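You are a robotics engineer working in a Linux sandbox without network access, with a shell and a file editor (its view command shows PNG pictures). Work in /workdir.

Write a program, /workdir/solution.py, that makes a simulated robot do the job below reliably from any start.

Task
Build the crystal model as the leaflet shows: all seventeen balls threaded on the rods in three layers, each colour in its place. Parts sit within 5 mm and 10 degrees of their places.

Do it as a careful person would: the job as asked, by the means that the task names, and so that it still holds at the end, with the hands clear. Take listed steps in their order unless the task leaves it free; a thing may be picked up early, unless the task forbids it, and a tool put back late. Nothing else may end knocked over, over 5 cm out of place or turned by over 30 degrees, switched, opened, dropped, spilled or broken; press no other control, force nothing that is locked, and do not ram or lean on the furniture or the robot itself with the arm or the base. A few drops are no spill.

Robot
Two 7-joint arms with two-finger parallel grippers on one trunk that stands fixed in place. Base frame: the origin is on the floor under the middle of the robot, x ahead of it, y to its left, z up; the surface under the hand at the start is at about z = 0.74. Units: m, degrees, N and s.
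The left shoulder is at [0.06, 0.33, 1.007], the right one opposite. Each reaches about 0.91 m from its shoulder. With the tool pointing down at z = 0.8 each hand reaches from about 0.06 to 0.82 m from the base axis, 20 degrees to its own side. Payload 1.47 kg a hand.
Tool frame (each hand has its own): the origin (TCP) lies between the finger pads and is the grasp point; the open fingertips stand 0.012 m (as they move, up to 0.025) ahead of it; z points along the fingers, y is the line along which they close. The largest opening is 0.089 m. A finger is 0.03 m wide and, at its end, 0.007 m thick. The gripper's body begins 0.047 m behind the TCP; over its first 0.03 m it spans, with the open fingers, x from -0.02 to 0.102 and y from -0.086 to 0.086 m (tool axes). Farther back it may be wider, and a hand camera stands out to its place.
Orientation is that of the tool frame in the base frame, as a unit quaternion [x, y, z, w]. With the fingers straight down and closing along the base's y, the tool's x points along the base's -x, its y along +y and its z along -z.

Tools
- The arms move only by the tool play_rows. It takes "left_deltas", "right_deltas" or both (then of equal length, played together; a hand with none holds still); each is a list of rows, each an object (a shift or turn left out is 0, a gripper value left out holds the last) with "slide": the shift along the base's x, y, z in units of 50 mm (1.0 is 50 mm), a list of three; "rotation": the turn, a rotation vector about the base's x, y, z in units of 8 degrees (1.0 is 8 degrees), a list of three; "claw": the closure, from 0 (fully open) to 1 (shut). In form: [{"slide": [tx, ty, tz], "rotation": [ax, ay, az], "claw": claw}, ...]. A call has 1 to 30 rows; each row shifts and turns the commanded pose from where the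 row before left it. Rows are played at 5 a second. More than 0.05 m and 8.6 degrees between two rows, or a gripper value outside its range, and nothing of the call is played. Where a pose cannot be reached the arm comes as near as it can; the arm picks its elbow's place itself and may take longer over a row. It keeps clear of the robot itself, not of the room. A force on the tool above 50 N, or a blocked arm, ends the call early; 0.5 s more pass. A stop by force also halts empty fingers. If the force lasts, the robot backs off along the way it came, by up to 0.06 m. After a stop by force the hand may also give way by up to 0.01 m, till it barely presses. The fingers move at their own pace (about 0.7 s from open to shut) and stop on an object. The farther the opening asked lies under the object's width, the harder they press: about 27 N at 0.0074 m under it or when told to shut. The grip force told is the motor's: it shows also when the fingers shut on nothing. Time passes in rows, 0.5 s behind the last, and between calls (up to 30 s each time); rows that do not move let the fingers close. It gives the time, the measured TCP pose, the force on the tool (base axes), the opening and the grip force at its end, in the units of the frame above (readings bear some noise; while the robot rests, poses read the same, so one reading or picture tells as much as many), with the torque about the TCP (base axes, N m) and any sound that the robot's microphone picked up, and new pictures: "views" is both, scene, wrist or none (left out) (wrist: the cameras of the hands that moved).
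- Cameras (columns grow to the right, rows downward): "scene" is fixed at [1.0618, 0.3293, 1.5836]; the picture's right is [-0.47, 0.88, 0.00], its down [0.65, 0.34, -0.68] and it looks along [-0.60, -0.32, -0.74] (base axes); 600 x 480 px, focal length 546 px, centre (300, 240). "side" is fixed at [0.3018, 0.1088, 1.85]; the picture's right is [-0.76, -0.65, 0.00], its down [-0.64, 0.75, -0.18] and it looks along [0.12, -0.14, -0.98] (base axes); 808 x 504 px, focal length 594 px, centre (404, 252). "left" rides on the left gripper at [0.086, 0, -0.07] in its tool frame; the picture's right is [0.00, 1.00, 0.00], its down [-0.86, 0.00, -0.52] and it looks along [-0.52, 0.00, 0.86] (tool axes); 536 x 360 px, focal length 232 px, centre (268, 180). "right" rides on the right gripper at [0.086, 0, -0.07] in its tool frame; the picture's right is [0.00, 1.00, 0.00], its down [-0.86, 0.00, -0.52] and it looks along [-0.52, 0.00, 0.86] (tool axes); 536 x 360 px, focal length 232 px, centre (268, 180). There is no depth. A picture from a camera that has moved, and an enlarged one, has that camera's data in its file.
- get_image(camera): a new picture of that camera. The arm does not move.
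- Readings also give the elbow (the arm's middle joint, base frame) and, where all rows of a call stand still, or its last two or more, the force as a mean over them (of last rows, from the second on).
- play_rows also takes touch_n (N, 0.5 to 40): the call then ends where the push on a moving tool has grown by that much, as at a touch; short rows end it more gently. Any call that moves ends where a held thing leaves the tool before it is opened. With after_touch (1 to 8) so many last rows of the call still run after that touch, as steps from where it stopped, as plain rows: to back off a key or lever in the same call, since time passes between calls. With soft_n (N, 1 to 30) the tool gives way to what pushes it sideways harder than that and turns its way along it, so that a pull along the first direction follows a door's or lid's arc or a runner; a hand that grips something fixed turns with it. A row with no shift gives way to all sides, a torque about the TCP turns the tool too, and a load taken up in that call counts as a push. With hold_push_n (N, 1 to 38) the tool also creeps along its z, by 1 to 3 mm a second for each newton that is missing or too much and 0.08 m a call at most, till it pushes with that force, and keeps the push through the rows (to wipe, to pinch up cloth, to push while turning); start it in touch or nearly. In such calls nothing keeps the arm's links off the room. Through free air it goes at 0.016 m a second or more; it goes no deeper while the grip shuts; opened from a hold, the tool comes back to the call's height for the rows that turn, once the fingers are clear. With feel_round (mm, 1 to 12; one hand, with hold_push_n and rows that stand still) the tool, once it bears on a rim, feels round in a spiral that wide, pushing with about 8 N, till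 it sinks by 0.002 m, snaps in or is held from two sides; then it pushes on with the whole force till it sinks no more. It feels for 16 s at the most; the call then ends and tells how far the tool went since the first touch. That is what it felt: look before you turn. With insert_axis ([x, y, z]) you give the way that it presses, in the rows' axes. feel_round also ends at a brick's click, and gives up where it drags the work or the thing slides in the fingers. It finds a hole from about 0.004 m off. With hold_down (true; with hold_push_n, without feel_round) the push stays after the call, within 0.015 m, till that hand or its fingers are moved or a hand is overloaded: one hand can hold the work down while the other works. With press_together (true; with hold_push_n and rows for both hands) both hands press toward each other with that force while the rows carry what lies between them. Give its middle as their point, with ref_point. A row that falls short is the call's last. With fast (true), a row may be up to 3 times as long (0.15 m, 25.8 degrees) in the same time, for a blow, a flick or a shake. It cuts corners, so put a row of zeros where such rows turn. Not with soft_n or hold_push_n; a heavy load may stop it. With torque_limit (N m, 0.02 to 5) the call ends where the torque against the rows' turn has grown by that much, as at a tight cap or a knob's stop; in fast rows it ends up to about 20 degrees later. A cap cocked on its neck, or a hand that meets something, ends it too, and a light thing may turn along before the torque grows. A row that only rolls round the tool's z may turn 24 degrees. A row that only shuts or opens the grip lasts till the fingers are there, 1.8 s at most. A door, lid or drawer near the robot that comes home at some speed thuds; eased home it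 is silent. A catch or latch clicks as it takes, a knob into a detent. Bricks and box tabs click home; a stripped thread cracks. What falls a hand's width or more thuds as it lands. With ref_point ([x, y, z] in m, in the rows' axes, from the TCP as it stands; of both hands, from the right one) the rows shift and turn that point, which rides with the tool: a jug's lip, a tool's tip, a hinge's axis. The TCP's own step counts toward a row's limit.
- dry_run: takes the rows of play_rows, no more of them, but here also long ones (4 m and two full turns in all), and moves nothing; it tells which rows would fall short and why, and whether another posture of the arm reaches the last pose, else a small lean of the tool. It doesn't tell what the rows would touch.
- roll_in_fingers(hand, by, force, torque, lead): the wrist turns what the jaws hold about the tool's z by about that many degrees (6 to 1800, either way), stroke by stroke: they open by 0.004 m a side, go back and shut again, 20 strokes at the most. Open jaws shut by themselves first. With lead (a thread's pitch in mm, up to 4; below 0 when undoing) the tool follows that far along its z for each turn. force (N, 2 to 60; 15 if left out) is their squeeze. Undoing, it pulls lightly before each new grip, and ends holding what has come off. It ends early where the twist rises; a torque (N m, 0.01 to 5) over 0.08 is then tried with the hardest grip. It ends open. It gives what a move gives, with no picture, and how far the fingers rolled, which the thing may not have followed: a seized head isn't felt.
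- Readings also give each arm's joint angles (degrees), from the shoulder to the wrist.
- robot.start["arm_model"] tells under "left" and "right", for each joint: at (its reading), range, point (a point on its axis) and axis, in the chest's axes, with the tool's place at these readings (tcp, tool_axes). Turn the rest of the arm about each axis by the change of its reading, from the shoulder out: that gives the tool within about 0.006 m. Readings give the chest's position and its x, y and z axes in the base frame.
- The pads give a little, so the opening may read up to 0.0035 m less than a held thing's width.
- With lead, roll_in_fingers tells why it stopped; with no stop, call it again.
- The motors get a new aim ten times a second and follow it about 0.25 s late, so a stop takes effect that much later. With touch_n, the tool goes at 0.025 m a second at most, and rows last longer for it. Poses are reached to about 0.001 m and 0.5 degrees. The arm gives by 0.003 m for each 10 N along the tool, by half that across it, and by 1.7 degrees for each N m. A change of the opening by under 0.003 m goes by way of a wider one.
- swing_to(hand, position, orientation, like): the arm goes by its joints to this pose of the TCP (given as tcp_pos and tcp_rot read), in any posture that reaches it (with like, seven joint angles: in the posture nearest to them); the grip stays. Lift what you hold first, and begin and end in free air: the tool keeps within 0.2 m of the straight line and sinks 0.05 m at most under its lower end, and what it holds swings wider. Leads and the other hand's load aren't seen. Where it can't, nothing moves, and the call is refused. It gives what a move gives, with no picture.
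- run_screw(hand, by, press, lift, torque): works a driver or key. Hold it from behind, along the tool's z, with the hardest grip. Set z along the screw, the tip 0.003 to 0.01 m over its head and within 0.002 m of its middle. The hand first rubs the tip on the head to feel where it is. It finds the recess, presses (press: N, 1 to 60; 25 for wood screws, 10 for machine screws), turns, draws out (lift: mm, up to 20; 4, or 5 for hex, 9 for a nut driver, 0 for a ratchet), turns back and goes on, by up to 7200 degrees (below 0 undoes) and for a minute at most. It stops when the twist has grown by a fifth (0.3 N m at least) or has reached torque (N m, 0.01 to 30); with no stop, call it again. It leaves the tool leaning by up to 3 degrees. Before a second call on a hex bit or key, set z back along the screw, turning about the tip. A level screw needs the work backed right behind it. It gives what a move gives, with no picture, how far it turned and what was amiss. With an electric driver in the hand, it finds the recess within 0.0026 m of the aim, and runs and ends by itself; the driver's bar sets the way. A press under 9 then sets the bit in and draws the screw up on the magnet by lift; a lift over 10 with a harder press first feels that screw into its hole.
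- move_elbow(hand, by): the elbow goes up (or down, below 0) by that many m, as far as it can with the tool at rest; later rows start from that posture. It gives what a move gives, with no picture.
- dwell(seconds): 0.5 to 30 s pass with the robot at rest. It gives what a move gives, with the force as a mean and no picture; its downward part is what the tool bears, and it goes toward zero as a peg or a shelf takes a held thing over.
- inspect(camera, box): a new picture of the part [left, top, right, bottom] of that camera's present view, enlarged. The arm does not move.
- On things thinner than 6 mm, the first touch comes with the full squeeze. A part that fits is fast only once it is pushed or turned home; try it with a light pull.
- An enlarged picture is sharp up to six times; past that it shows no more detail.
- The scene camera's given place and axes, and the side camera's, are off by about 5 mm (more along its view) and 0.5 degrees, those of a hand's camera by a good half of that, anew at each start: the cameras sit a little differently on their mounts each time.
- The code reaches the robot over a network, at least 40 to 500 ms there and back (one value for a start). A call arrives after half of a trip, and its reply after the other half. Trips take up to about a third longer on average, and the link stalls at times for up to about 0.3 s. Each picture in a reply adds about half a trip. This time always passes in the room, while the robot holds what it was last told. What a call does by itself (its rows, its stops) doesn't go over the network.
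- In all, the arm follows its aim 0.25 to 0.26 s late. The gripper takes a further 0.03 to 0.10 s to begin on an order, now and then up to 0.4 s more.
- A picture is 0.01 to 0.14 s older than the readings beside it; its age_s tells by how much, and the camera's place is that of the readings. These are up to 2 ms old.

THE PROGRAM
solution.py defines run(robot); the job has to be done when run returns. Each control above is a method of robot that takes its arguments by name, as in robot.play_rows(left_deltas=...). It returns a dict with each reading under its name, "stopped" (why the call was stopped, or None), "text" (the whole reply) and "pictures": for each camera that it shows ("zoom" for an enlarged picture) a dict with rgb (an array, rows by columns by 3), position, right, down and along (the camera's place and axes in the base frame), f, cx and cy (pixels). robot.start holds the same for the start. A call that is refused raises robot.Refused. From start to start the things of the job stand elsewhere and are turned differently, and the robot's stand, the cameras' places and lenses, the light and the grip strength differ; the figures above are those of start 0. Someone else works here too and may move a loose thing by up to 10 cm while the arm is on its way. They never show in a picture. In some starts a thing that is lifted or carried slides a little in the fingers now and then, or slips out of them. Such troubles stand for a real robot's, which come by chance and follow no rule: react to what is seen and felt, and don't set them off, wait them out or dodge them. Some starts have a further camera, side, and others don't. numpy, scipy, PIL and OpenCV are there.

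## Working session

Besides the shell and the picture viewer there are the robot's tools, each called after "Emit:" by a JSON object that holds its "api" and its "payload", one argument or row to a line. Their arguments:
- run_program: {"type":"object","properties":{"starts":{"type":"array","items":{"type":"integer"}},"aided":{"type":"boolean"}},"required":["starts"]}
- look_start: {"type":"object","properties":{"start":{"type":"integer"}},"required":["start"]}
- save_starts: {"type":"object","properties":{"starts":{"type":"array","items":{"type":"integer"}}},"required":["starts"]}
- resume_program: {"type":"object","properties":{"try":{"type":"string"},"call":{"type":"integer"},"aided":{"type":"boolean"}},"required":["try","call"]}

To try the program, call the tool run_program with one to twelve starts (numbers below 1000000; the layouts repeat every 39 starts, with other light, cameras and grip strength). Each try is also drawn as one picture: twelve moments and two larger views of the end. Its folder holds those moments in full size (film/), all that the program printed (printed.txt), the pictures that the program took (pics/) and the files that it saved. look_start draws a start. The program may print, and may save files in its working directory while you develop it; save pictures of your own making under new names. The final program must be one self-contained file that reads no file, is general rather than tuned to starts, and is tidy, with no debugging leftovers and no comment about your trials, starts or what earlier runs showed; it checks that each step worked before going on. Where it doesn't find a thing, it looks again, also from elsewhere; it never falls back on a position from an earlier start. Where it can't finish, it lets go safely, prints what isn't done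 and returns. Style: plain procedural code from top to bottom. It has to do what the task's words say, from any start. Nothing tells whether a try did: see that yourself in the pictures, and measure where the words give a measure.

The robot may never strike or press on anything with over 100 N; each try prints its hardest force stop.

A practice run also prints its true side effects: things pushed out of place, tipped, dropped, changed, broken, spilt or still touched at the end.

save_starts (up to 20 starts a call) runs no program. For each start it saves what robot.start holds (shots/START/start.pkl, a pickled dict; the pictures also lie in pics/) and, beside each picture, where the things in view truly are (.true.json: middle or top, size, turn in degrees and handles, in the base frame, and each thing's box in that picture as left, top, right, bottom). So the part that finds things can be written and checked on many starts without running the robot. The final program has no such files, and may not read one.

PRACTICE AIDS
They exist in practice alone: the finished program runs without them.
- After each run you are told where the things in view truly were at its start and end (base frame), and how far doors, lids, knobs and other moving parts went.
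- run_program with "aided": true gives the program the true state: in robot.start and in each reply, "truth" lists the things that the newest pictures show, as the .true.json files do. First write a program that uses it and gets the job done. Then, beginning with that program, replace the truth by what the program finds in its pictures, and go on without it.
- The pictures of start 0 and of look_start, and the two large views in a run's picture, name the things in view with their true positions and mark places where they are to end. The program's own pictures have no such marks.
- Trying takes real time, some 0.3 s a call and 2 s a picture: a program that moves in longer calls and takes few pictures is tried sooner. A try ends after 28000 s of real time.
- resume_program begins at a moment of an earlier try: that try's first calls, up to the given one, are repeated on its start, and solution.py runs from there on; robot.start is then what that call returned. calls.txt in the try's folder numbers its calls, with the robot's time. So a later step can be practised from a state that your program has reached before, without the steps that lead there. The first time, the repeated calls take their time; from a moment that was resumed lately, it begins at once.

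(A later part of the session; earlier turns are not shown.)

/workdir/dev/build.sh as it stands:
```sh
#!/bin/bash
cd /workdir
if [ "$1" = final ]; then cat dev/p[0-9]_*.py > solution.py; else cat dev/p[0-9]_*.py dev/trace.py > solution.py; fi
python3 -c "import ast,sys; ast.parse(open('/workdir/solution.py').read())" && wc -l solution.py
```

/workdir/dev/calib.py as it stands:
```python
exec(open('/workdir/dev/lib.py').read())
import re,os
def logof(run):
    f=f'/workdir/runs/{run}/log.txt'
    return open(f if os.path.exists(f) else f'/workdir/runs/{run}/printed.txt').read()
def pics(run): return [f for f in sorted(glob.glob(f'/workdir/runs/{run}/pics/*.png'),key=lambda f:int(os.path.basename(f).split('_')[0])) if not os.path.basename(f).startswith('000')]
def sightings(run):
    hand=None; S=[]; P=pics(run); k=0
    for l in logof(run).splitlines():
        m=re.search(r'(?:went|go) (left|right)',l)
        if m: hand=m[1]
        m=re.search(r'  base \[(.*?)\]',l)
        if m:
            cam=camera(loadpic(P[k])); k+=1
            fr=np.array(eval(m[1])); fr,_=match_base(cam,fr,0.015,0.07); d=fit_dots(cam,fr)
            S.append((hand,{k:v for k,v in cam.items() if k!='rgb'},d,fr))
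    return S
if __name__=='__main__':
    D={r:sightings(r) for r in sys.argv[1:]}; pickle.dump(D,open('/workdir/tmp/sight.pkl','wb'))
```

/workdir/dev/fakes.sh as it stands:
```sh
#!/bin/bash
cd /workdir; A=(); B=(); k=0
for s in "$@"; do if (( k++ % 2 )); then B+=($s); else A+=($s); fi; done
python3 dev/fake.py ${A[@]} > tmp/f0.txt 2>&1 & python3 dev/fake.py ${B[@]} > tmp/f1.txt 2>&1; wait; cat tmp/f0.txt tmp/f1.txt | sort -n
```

```bash
cd /workdir && cat dev/p5*.py dev/trace.py dev/ed.py
```

```text
# ---------------------------------------------------------------- planning

def grip_offsets(pitches, depths):
    """Where a ball's middle is to lie in the tool frame: near the fingertips, and toward their lower corners."""
    return np.column_stack([np.clip(-0.011 * pitches, -0.006, 0.006), 0 * pitches, FINGERTIP - depths])


def upright_attitudes(yaws, bore):
    """For each yaw, the lean that stands a bore of the tool frame upright."""
    tipped = rotation(np.column_stack([np.zeros((len(yaws), 5)), yaws])).apply(bore)
    leans = np.cross(tipped, UP) / np.sinc(np.arccos(tipped[:, 2:].clip(-1, 1)) / np.pi)
    return np.column_stack([leans[:, :2], yaws])


def thread_options(job, hand, rod, offset, bore, yaws=None):
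    """Poses that hold a ball upright on a rod's tip, how far the fingers let it sink from each, and their costs."""
    arm = job.arms[hand]
    place = from_frame(job.kit, rod) + arm.bias + (ROD_LENGTH + HALF_BORE) * UP
    poses = poses_holding(upright_attitudes(yaws_at(arm, place) if yaws is None else yaws, bore), offset, place)
    gaps = clearance(job, shifted(poses, -arm.bias), hand_spheres(2 * RADIUS, LET_GO), [])
    insertions = np.minimum(gaps - 0.001, FULL_INSERTION)
    costs = strain(job, hand, shifted(poses, OVER_ROD * UP)) + 80 * np.maximum(0.009 - insertions, 0)
    return poses, insertions, np.where((insertions > LEAST_INSERTION) & (-bore[2] > 0.75), costs, np.inf)


def thread_costs(job, rod):
    """For each hand, what it costs to thread a ball that is held at each pitch and depth."""
    tables = {}
    for hand in HANDS:
        tables[hand] = np.full((len(GRIP_PITCHES), len(GRIP_DEPTHS)), np.inf)
        for row, column in np.ndindex(tables[hand].shape):
            pitch = GRIP_PITCHES[row]
            if -0.3 < pitch < 0.6:
                offset = grip_offsets(np.array([pitch]), GRIP_DEPTHS[column])[0]
                _, insertions, costs = thread_options(job, hand, rod, offset, np.array([np.sin(pitch), 0, -np.cos(pitch)]))
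                tables[hand][row, column] = np.where(insertions > LEAST_INSERTION + 0.001, costs, np.inf).min()
        tables[hand] -= 0.5 * job.arms[hand].parked
    return tables


def grasp_options(job, hand, ball, table):
    """Poses in which a hand can take a ball, the ball's middle in the tool frame at each, and their costs.

    The table tells what threading then costs; a ball that is held unfit for that has to be put down once more.
    """
    arm, way = job.arms[hand], way_out(job, ball.middle)
    yaws, pitches, column = grid(yaws_at(arm, ball.middle), GRIP_PITCHES, range(len(GRIP_DEPTHS))).T
    column = column.astype(int)
    depths = np.take(GRIP_DEPTHS, column)
    offsets = grip_offsets(pitches, depths)
    poses = poses_holding(pitched(yaws, pitches), offsets, ball.middle)
    costs = strain(job, hand, shifted(poses, way)) + 0.7 * np.abs(pitches) + 2 * (pitches > 0.8) + 50 * (max(GRIP_DEPTHS) - depths)
    if ball.bore is None:
        sights = unit(rotation(poses).apply(arm.cam["eye"] - offsets) + way)
        costs += 3 + sum(8 * np.maximum(sights @ blind - 0.7, 0) for blind in ball.blind)
    else:
        bores = rotation(poses).inv().apply(ball.bore)
        bores *= -np.sign(bores[:, 2:])
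        pitch, roll = np.arctan2(bores[:, 0], -bores[:, 2]), np.abs(np.arcsin(bores[:, 1]))
        direct = table[np.abs(pitch[:, None] - GRIP_PITCHES).argmin(1), column] + np.where(roll < 0.2, 3 * roll, np.inf)
        left_over = np.hypot(np.maximum(np.abs(pitch - 0.1) - 0.6, 0), np.maximum(roll - 0.1, 0))
        costs += np.minimum(direct, 2.5 + 3 * left_over)
    near = np.isfinite(costs)
    if near.any():
        others = [other for other in job.balls if other is not ball]
        gaps = clearance(job, poses[near], hand_spheres(AROUND_BALL), others, hollow=way[:2].any())
        costs[near] += np.where(gaps > -0.004, 3 * np.maximum(1 - gaps / 0.005, 0) ** 2 + 8 * (gaps < 0), np.inf)
    failed = failures_at(job, ball)
    return poses, offsets, costs + 0.5 * len(failed) + failed.count(hand) + 2 * max(0.6 - ball.sure, 0)


def choose_ball(job, balls, tables):
    """The ball that is easiest to take, the hand for it, and what that costs."""
    def nearness(ball):
        return min(np.linalg.norm(ball.middle - pose_of(job, hand)[:3]) + job.arms[hand].parked for hand in HANDS)

    best = None, None, np.inf
    for ball in sorted(balls, key=nearness):
        for hand in HANDS:
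            cost = grasp_options(job, hand, ball, tables[hand])[2].min()
            if cost < best[2]:
                best = ball, hand, cost
        if best[2] < 0.9:
            break
    return best


def free_places(job, hand):
    """Flat places on and before the tray where a hand may put a ball down for the hand nearest the rods, best first."""
    local = np.vstack([grid([-0.0375, 0.0375], [-0.24, -0.17, 0.17, 0.24], [0]), grid([-0.17, -0.22], steps(0.35, 0.05), [0])])
    local[:, 2] = resting_level(local)
    places = from_frame(job.kit, local)
    room = np.min([np.linalg.norm(places - ball.middle, axis=1) for ball in job.balls] + [np.full(len(places), 0.12)], axis=0)
    shoulder = min((arm.points[0, :2] for arm in job.arms.values()), key=lambda point: np.linalg.norm(point - job.kit[:2]))
    costs = (2 * np.abs(np.linalg.norm(places[:, :2] - shoulder, axis=1) - 0.48) - 12 * room
             + 0.5 * np.linalg.norm(places - pose_of(job, hand)[:3], axis=1)
             + 4 * np.maximum(np.linalg.norm(places[:, :2] - job.arms[hand].points[0, :2], axis=1) - 0.58, 0))
    return [places[index] for index in np.argsort(costs) if room[index] > 0.06]


# ---------------------------------------------------------------- handling

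def pick_up(job, hand, ball, table):
    """Looks at a ball closely, takes it and lifts it. Gives how it lies in the hand, or None if it wasn't taken."""
    make_room_for(job, hand)
    for looks in range(5):
        poses, offsets, costs = grasp_options(job, hand, ball, table)
        now, way = pose_of(job, hand), way_out(job, ball.middle)
        same = (np.linalg.norm(poses[:, 3:] - now[3:], axis=1) < 0.1) & (looks > 0)
        move = plan_move(job, hand, shifted(poses, way), costs - 0.4 * looks ** 2 * same, AROUND_BALL, onward=-way)
        if move is None:
            park(job, hand)
            return None
        best, grasp, hover = move.index, poses[move.index], move.path[-1]
        off = np.linalg.norm(hover[:2] - now[:2]) if same[best] else np.inf
        if (off > 0.005 or move.swing) and not make_move(job, hand, move):
            return None
        if off < 0.03:
            break
        if not look_at_ball(job, hand, ball):
            return None
    else:
        return None
    if not (glide(job, hand, shifted(grasp, 0.2 * way), 0.025, touch_n=5) and glide(job, hand, grasp, 0.02, touch_n=5)):
        glide(job, hand, hover)
        return None
    settle(job, hand, grasp, 0.0008)
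    set_fingers(job, hand, SQUEEZE)
    if not HOLDING < opening(job, hand) < 2 * RADIUS + 0.003:
        set_fingers(job, hand, AROUND_BALL)
        glide(job, hand, hover)
        return None
    job.balls.remove(ball)
    glide(job, hand, hover)
    held = look_in_hand(job, hand, offsets[best])
    if held:
        held.foreseen_bore = None if ball.bore is None else rotation(grasp).inv().apply(ball.bore)
    return held


def put_down(job, hand, held):
    """Sets the held ball down on a free place, with its bore as nearly upright as the hand can lean."""
    arm = job.arms[hand]
    bore = held.foreseen_bore if held.bore is None else held.bore
    for place in free_places(job, hand)[:6]:
        upright = upright_attitudes(yaws_at(arm, place), -UP if bore is None else -np.sign(bore[2]) * bore)
        tilt = np.linalg.norm(upright[0, :2])
        leans = np.unique(np.minimum(tilt, np.radians([0, 10, 20, 28, 35, 45])))
        attitudes = np.vstack([upright * [lean / (tilt + 1e-9), lean / (tilt + 1e-9), 1] for lean in leans])
        poses = poses_holding(attitudes, held.offset, place)
        costs = strain(job, hand, shifted(poses, HOVER * UP)) + 5 * (tilt - np.linalg.norm(poses[:, 3:5], axis=1))
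        costs[clearance(job, poses, hand_spheres(2 * RADIUS, LET_GO), job.balls) < 0.0015] = np.inf
        best = go_to_best(job, hand, shifted(poses, HOVER * UP), costs, load=held.offset, onward=-HOVER * UP)
        free = best is not None and glide(job, hand, shifted(poses[best], 0.008 * UP), 0.025, touch_n=5)
        if opening(job, hand) < HOLDING:
            return
        if best is None:
            continue
        if not free:
            job.balls.append(Ball(place, None))
            glide(job, hand, shifted(poses[best], HOVER * UP))
            held.offset = (look_in_hand(job, hand, held.offset) or held).offset
            continue
        glide(job, hand, shifted(poses[best], -0.004 * UP), 0.006, touch_n=3)
        pose = pose_of(job, hand)
        set_fingers(job, hand, LET_GO)
        rise(job, hand, HOVER)
        job.balls.append(Ball(pose[:3] + rotation(pose).apply(held.offset), held.colour, sure=1.0,
                              bore=None if bore is None else rotation(pose).apply(bore)))
        return
    raise Stuck("there is no free place to put a ball down")


def thread(job, hand, rod, held):
    """Carries the held ball over a rod and lets it go once the rod is well in its bore. False if it wasn't.

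    A ball that meets the rod's tip is tried again a little aside. Where it went on trims the hand's aim for the next.
    """
    poses, _, costs = thread_options(job, hand, rod, held.offset, held.bore)
    best = go_to_best(job, hand, shifted(poses, OVER_ROD * UP), costs, load=held.offset, onward=-2 * OVER_ROD * UP)
    if best is None:
        return False
    yaw = poses[best, 5:]
    for shift in [(0, 0), (0, 0), *(0.0015 * circle(5)[[0, 2, 4, 1, 3]]), *(0.0028 * circle(7)[[0, 3, 6, 2, 5, 1, 4]])]:
        seen = look_in_hand(job, hand, held.offset)
        if seen is None:
            return False
        held.offset, held.bore = seen.offset, seen.bore
        if held.bore is None:
            return False
        (aim,), (insertion,), (cost,) = thread_options(job, hand, rod, held.offset, held.bore, yaw)
        if np.isinf(cost):
            return False
        tip = shifted(aim, [*shift, 0])
        if np.linalg.norm((pose_of(job, hand) - tip) * [1, 1, 0, 0.1, 0.1, 0]) > 0.005:
            glide(job, hand, shifted(tip, OVER_ROD * UP))
        if glide(job, hand, shifted(tip, 0.003 * UP), 0.02, touch_n=5):
            settle(job, hand, shifted(tip, 0.002 * UP), 0.0006)
            glide(job, hand, shifted(tip, -insertion * UP), 0.01, touch_n=6)
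            off = (pose_of(job, hand) - aim)[:3]
            if off[2] < -0.004 and opening(job, hand) > HOLDING:
                job.arms[hand].bias = job.arms[hand].bias + 0.3 * off * [1, 1, 0]
                job.arms[hand].trim += 0.3 * rotation(aim).inv().apply(off * [1, 1, 0])
                set_fingers(job, hand, LET_GO)
                rise(job, hand, HOVER)
                return True
        rise(job, hand, tip[2] + OVER_ROD - pose_of(job, hand)[2], speed=0.05)
    return False


def place_ball(job, step):
    """One attempt at a step of the leaflet: fetches a ball of its colour and threads it, or gets it ready for that."""
    rod, colour, _ = step
    if not any(ball.colour == colour for ball in job.balls):
        search(job, colour)
    tables = thread_costs(job, rod)
    wanted = [ball for ball in job.balls if ball.colour == colour]
    ball, hand, cost = choose_ball(job, wanted, tables)
    if cost > 8:
        in_the_way = [other for other in job.balls if other.colour != colour
                      and any(np.linalg.norm(other.middle - one.middle) < 0.065 for one in wanted)]
        ball, hand, cost = min((ball, hand, cost), choose_ball(job, in_the_way, tables), key=lambda choice: choice[2])
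    if ball is None:
        job.failures += [(None, one.middle) for one in wanted]
        job.balls = [other for other in job.balls if other.colour != colour]
        return False
    held = pick_up(job, hand, ball, tables[hand])
    fit = held is not None and held.colour == colour and held.bore is not None
    if held is None:
        job.failures.append((hand, ball.middle))
    elif fit and thread(job, hand, rod, held):
        if is_seated(job, hand, step):
            return True
        look_for_dropped(job, hand)
        return False
    elif opening(job, hand) > HOLDING:
        put_down(job, hand, held)
    if opening(job, hand) < HOLDING:
        look_for_dropped(job, hand)
        return fit and is_seated(job, hand, step)
    return False


def find_kit(job):
    """Finds the rods and the leaflet, first roughly and then exactly, and notes the balls that show meanwhile."""
    cams = [camera(picture) for picture in job.robot.start["pictures"].values()]
    for shrink in (1, 0.8, 0.6):
        job.kit = np.append(spot_base(cams), 0)
        job.leaflet = match_leaflet(cams, job.kit)[0] - [0.03, 0, 0, 0]
        if survey_kit(job, shrink) and survey_leaflet(job):
            for name in job.fixed_cameras:
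                note_balls(job, take_picture(job, name))
            return
        cams = []
        for hand, side in HANDS.items():
            job.arms[hand].mount = np.zeros(6)
            if go_to_view(job, [hand], np.array([0.55, 0.1 * side, TABLE_HEIGHT]), 0.45):
                cams.append(take_picture(job, hand))
        cams += [take_picture(job, name) for name in job.fixed_cameras]
    raise Stuck("the rods and the leaflet were not found")


def build_model(job):
    find_kit(job)
    for step in STEPS:
        for job.attempt in range(ATTEMPTS):
            if place_ball(job, step):
                break
        else:
            raise Stuck(f"no {step[1]} ball could be threaded")
        job.built.append(step)


def clear_hand(job, hand):
    """Takes a hand aside. A ball that it still holds is lowered till it rests, and let go."""
    if not park(job, hand):
        rise(job, hand, HOVER)
    if HOLDING < opening(job, hand) < 2 * RADIUS + 0.003:
        rise(job, hand, TABLE_HEIGHT - pose_of(job, hand)[2], speed=0.02, touch_n=4)
        set_fingers(job, hand, LET_GO)
        rise(job, hand, HOVER)


def run(robot):
    start = robot.start
    job = SimpleNamespace(robot=robot, reading=start, arms={hand: describe_arm(start, hand) for hand in HANDS},
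                          fixed_cameras=[name for name in start["pictures"] if name not in HANDS],
                          kit=None, leaflet=None, balls=[], built=[], failures=[], attempt=0)
    try:
        build_model(job)
    except (Stuck, robot.Refused) as trouble:
        print(f"Not done: {len(STEPS) - len(job.built)} of the {len(STEPS)} balls are not in place ({trouble}).")
    for hand in sorted(HANDS, key=lambda name: not job.arms[name].parked):
        try:
            clear_hand(job, hand)
        except robot.Refused as trouble:
            print(f"Not done: the {hand} hand is not clear ({trouble}).")


# ---------------------------------------------------------------- practice only
import pickle as _pickle
_J = {"n": 0, "rec": [], "log": None}
def _r(v, n=4):
    return None if v is None else np.round(np.asarray(v, float), n).tolist()
def _p(pose):
    return _r(pose[:3]) + _r(np.degrees(pose[3:]), 0)
def _say(*a):
    text = " ".join(str(x) for x in a).replace("np.float64", "").replace("np.float32", "").replace(
        "the force on the tool changed by as much as was asked; the commanded pose now lies on the row's line, as far along as the tool got", "TOUCH")
    print("%6.1f p%d" % (_J["job"].reading.get("time", 0) if "job" in _J else 0, _J["n"]), text, file=_J["log"], flush=True)
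def _wrap(name, after=None, before=None):
    f = globals()[name]
    def g(*a, **k):
        if a and isinstance(a[0], SimpleNamespace) and hasattr(a[0], "robot"):
            _J["job"] = a[0]
        if before: before(*a, **k)
        out = f(*a, **k)
        if after: after(out, *a, **k)
        return out
    globals()[name] = g
def _ball(b):
    return None if b is None else (b.colour, _r(b.middle), _r(b.bore, 2), round(b.sure, 2))
def _geo(cam):
    return {k: v for k, v in cam.items() if k != "rgb"}
def _keep(kind, *values):
    _J["rec"].append((kind, _J["n"], *values))
def _count(f):
    def g(**k):
        _J["n"] += 1
        return f(**k)
    return g
class _Robot:
    def __init__(self, robot):
        self._robot = robot
    def __getattr__(self, name):
        value = getattr(self._robot, name)
        return _count(value) if name in ("get_image", "inspect") else value
_run = run
def run(robot):
    real = type(robot).__name__ != "Fake"
    _J["log"] = open("log.txt", "w") if real else None
    try:
        _run(_Robot(robot) if real else robot)
    finally:
        if real:
            _pickle.dump(_J["rec"], open("rec.pkl", "wb"))
            _J["log"].close()
            log = open("log.txt").read()
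            print({key: log.count(key) for key in ("=== step", "threaded True", "threaded False", "put down", "look False", "SEARCH", "left the tool", "STOP", "FAILED", "seated False", "DROPPED")}, "t", _J["job"].reading["time"])
_wrap("place_ball", before=lambda job, step: _say("=== step", len(job.built), step[1], _r(step[0][:2], 3), "known", len(job.balls)))
_wrap("choose_ball", lambda o, job, *a: _say("choose", _ball(o[0]), o[1], round(o[2], 2)))
_wrap("plan_move", lambda o, job, hand, poses, costs, *a, **k: _say("  plan", hand, "FAILED" if o is None else (_p(poses[o.index]), round(costs[o.index], 2)), "best", round(np.min(costs), 2)))
_wrap("make_move", lambda o, job, hand, move: _say("  went", hand, "" if o else "FAILED", "at", _r(pose_of(job, hand)[:3]), "q", _r(job.reading[hand + "_joint angles"], 0)))
_wrap("elbow_swing", lambda o, job, hand, poses: (o is None or len(o)) and _say("    swing", None if o is None else len(o), _p(poses[-1]), _r(job.reading[hand + "_joint angles"], 0)))
_wrap("look_at_ball", lambda o, job, hand, ball: _say("  look", o, _ball(ball)))
_wrap("look_in_hand", lambda o, job, hand, offset: (_keep("hand", hand, offset, o and dict(vars(o))), _say("  in hand", o and (o.colour, _r(o.offset * 1000, 1), _r(o.bore, 2)), "was", _r(offset * 1000, 1), "w", opening(job, hand))))
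_wrap("put_down", before=lambda job, hand, held: _say("put down"))
_wrap("search", before=lambda job, colour: _say("SEARCH", colour))
_wrap("thread", lambda o, job, *a: _say("threaded", o, _r(job.arms[a[0]].trim * 1000, 1), _r(job.arms[a[0]].bias * 1000, 1)))
_wrap("is_seated", lambda o, job, hand, step: (_keep("seat", hand, len(job.built), job.kit, job.arms[hand].mount), _say("seated", o)))
_wrap("look_for_dropped", before=lambda job, hand: _say("DROPPED", hand, _p(pose_of(job, hand))))
_wrap("match_base", lambda o, *a: _say("  base", _r(o[0]), round(o[1], 2)))
_wrap("fit_mounts", lambda o, sightings, frame: (_keep("mounts", [(h, _geo(c), d) for h, c, d in sightings], o), _say("  kit", len(sightings[-1][2]), _r(o[0]), {h: _r(m * 1000, 1) for h, m in o[1].items()}, round(o[2], 2))))
_wrap("match_leaflet", lambda o, *a: _say("  leaflet", _r(o[0], 3), round(o[1], 2)))
_wrap("note_balls", lambda o, job, cam, *a: a or _say("  noted", len(o), "known", {c: sum(b.colour == c for b in job.balls) for c in ("blue", "orange", "white")}))
_wrap("play", lambda o, job, hand, poses, *a, **k: o or _say("    STOP", hand, job.reading["stopped"], "at", _p(pose_of(job, hand)), "aim", _p(poses[-1]), "F", job.reading[hand + "_ft_force"], "w", opening(job, hand)))
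_wrap("set_fingers", before=lambda job, hand, width: _say("    fingers", width, "at", _r(pose_of(job, hand)[:3]), "F", job.reading[hand + "_ft_force"]))
_wrap("find_bore", lambda o, cam, middle, **k: _keep("bore", _geo(cam), middle, o))
_wrap("fit_ball", lambda o, cam, guess, *a: _keep("ball", _geo(cam), guess, a, o) if a != (0.12, 0.05) else None)
def sub(p,a,b,new):
    s=open(p).read(); i=s.index(a); j=s.index(b,i) if b else len(s); open(p,'w').write(s[:i]+new+s[j:])
def rep(p,a,b):
    s=open(p).read(); assert s.count(a)==1,(p,a,s.count(a)); open(p,'w').write(s.replace(a,b))
P0,P1,P2,P3,P4,P5=['/workdir/dev/'+n for n in ('p0_head.py','p1_vision.py','p2_kit.py','p3_arm.py','p4_look.py','p5_task.py')]
TR='/workdir/dev/trace.py'; FK='/workdir/dev/fake.py'
```

```bash
cd /workdir && time dev/fakes.sh 3 7 8 16 && dev/build.sh && cat tmp/t1.py && time python3 tmp/t1.py 2>&1 | tail -8
```

```text
3 built 17 t 618 cpu 16 grips 19 looks 22 sw 20 d8 5 gap 0.0010 wall 0.077 apart 0.30 [87. 69.] short 0
7 built 17 t 600 cpu 16 grips 19 looks 22 sw 13 d8 4 gap -0.0002 wall 0.114 apart 0.30 [71. 64.] short 0
8 built 17 t 594 cpu 14 grips 19 looks 20 sw 9 d8 6 gap -0.0007 wall 0.041 apart 0.28 [67. 73.] short 0
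16 built 17 t 617 cpu 14 grips 20 looks 22 sw 10 d8 4 gap -0.0013 wall 0.039 apart 0.29 [73. 52.] short 0
1350 solution.py
exec(open('/workdir/dev/calib.py').read().split("if __name__")[0])
D=pickle.load(open('/workdir/tmp/sight.pkl','rb'))
for r,S in D.items():
    S2=[(h,c,d) for h,c,d,f in S if len(d)>=4]
    kit,e,miss=fit_mounts(S2,S[-1][3]); print(r,len(S2),kit,round(miss,2),{h:(v*1000).round(1).tolist() for h,v in e.items()})
n=0;t=time.time();res=[]
for f,m in pickle.load(open('/workdir/tmp/bz.pkl','rb')):
    c=camera(loadpic(f)); sh=c['axes'][:,0] if np.linalg.norm(m-c['eye'])<0.135 else np.zeros(3)
    m2,s=fit_ball(c,m,0.35,0.1)
    res.append(find_bore(c,m2,sh) is not None)
print(len(res),sum(res),time.time()-t)
009_start0 12 [0.5797 0.0199 0.7632 0.0001] 0.28 {'left': [-1.6, -2.1, -3.8, 1.3, 1.8, -0.9, 0.4, 0.1, 0.2], 'right': [0.4, 0.1, -5.2, -3.0, -6.7, 0.1, -0.4, -0.1, -0.2]}
010_start59 12 [0.6302 0.0202 0.7634 0.0002] 0.24 {'left': [-1.3, 0.2, 1.9, -6.0, 0.9, 3.1, 0.3, -0.4, 0.2], 'right': [0.7, 2.1, -2.8, 1.0, -2.0, 2.1, -0.3, 0.4, -0.2]}
010_start70 12 [0.5794 0.1205 0.7631 0.0001] 0.24 {'left': [1.0, -0.2, 0.0, -1.3, 0.6, -3.6, -0.1, -0.4, 0.0], 'right': [4.0, 0.3, 1.9, 1.3, 3.1, -3.0, 0.1, 0.4, -0.0]}
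010_start49 12 [0.5799 0.0204 0.7628 0.0003] 0.29 {'left': [2.5, 1.2, -6.1, -3.3, -1.4, 1.0, -0.6, 0.0, 0.1], 'right': [-0.3, -0.5, 5.0, 2.4, -0.8, 6.5, 0.6, -0.0, -0.1]}
010_start53 12 [ 0.5802  0.0701  0.7636 -0.001 ] 0.33 {'left': [1.8, 2.4, -0.9, -0.5, 7.7, -2.8, -0.3, 0.2, 0.1], 'right': [1.6, -2.4, -2.1, -0.9, -1.5, 2.7, 0.3, -0.2, -0.1]}
010_start44 12 [ 0.6299 -0.0297  0.764  -0.    ] 0.24 {'left': [0.8, 2.5, -2.5, 0.9, 1.0, 1.8, 0.3, -0.4, 0.2], 'right': [1.3, -2.4, -0.6, -0.2, -1.4, -1.7, -0.3, 0.4, -0.2]}
010_start64 12 [ 0.68   -0.0797  0.764   0.0001] 0.29 {'left': [1.0, -4.5, 4.0, 9.6, -0.3, -2.6, 0.3, 0.5, 0.3], 'right': [0.8, -1.5, -1.9, 2.8, 1.4, -9.6, -0.3, -0.5, -0.3]}
255 247 31.478338956832886
real	0m31.030s
user	1m0.521s
sys	0m0.254s

real	0m35.475s
user	0m56.314s
sys	0m3.531s
```

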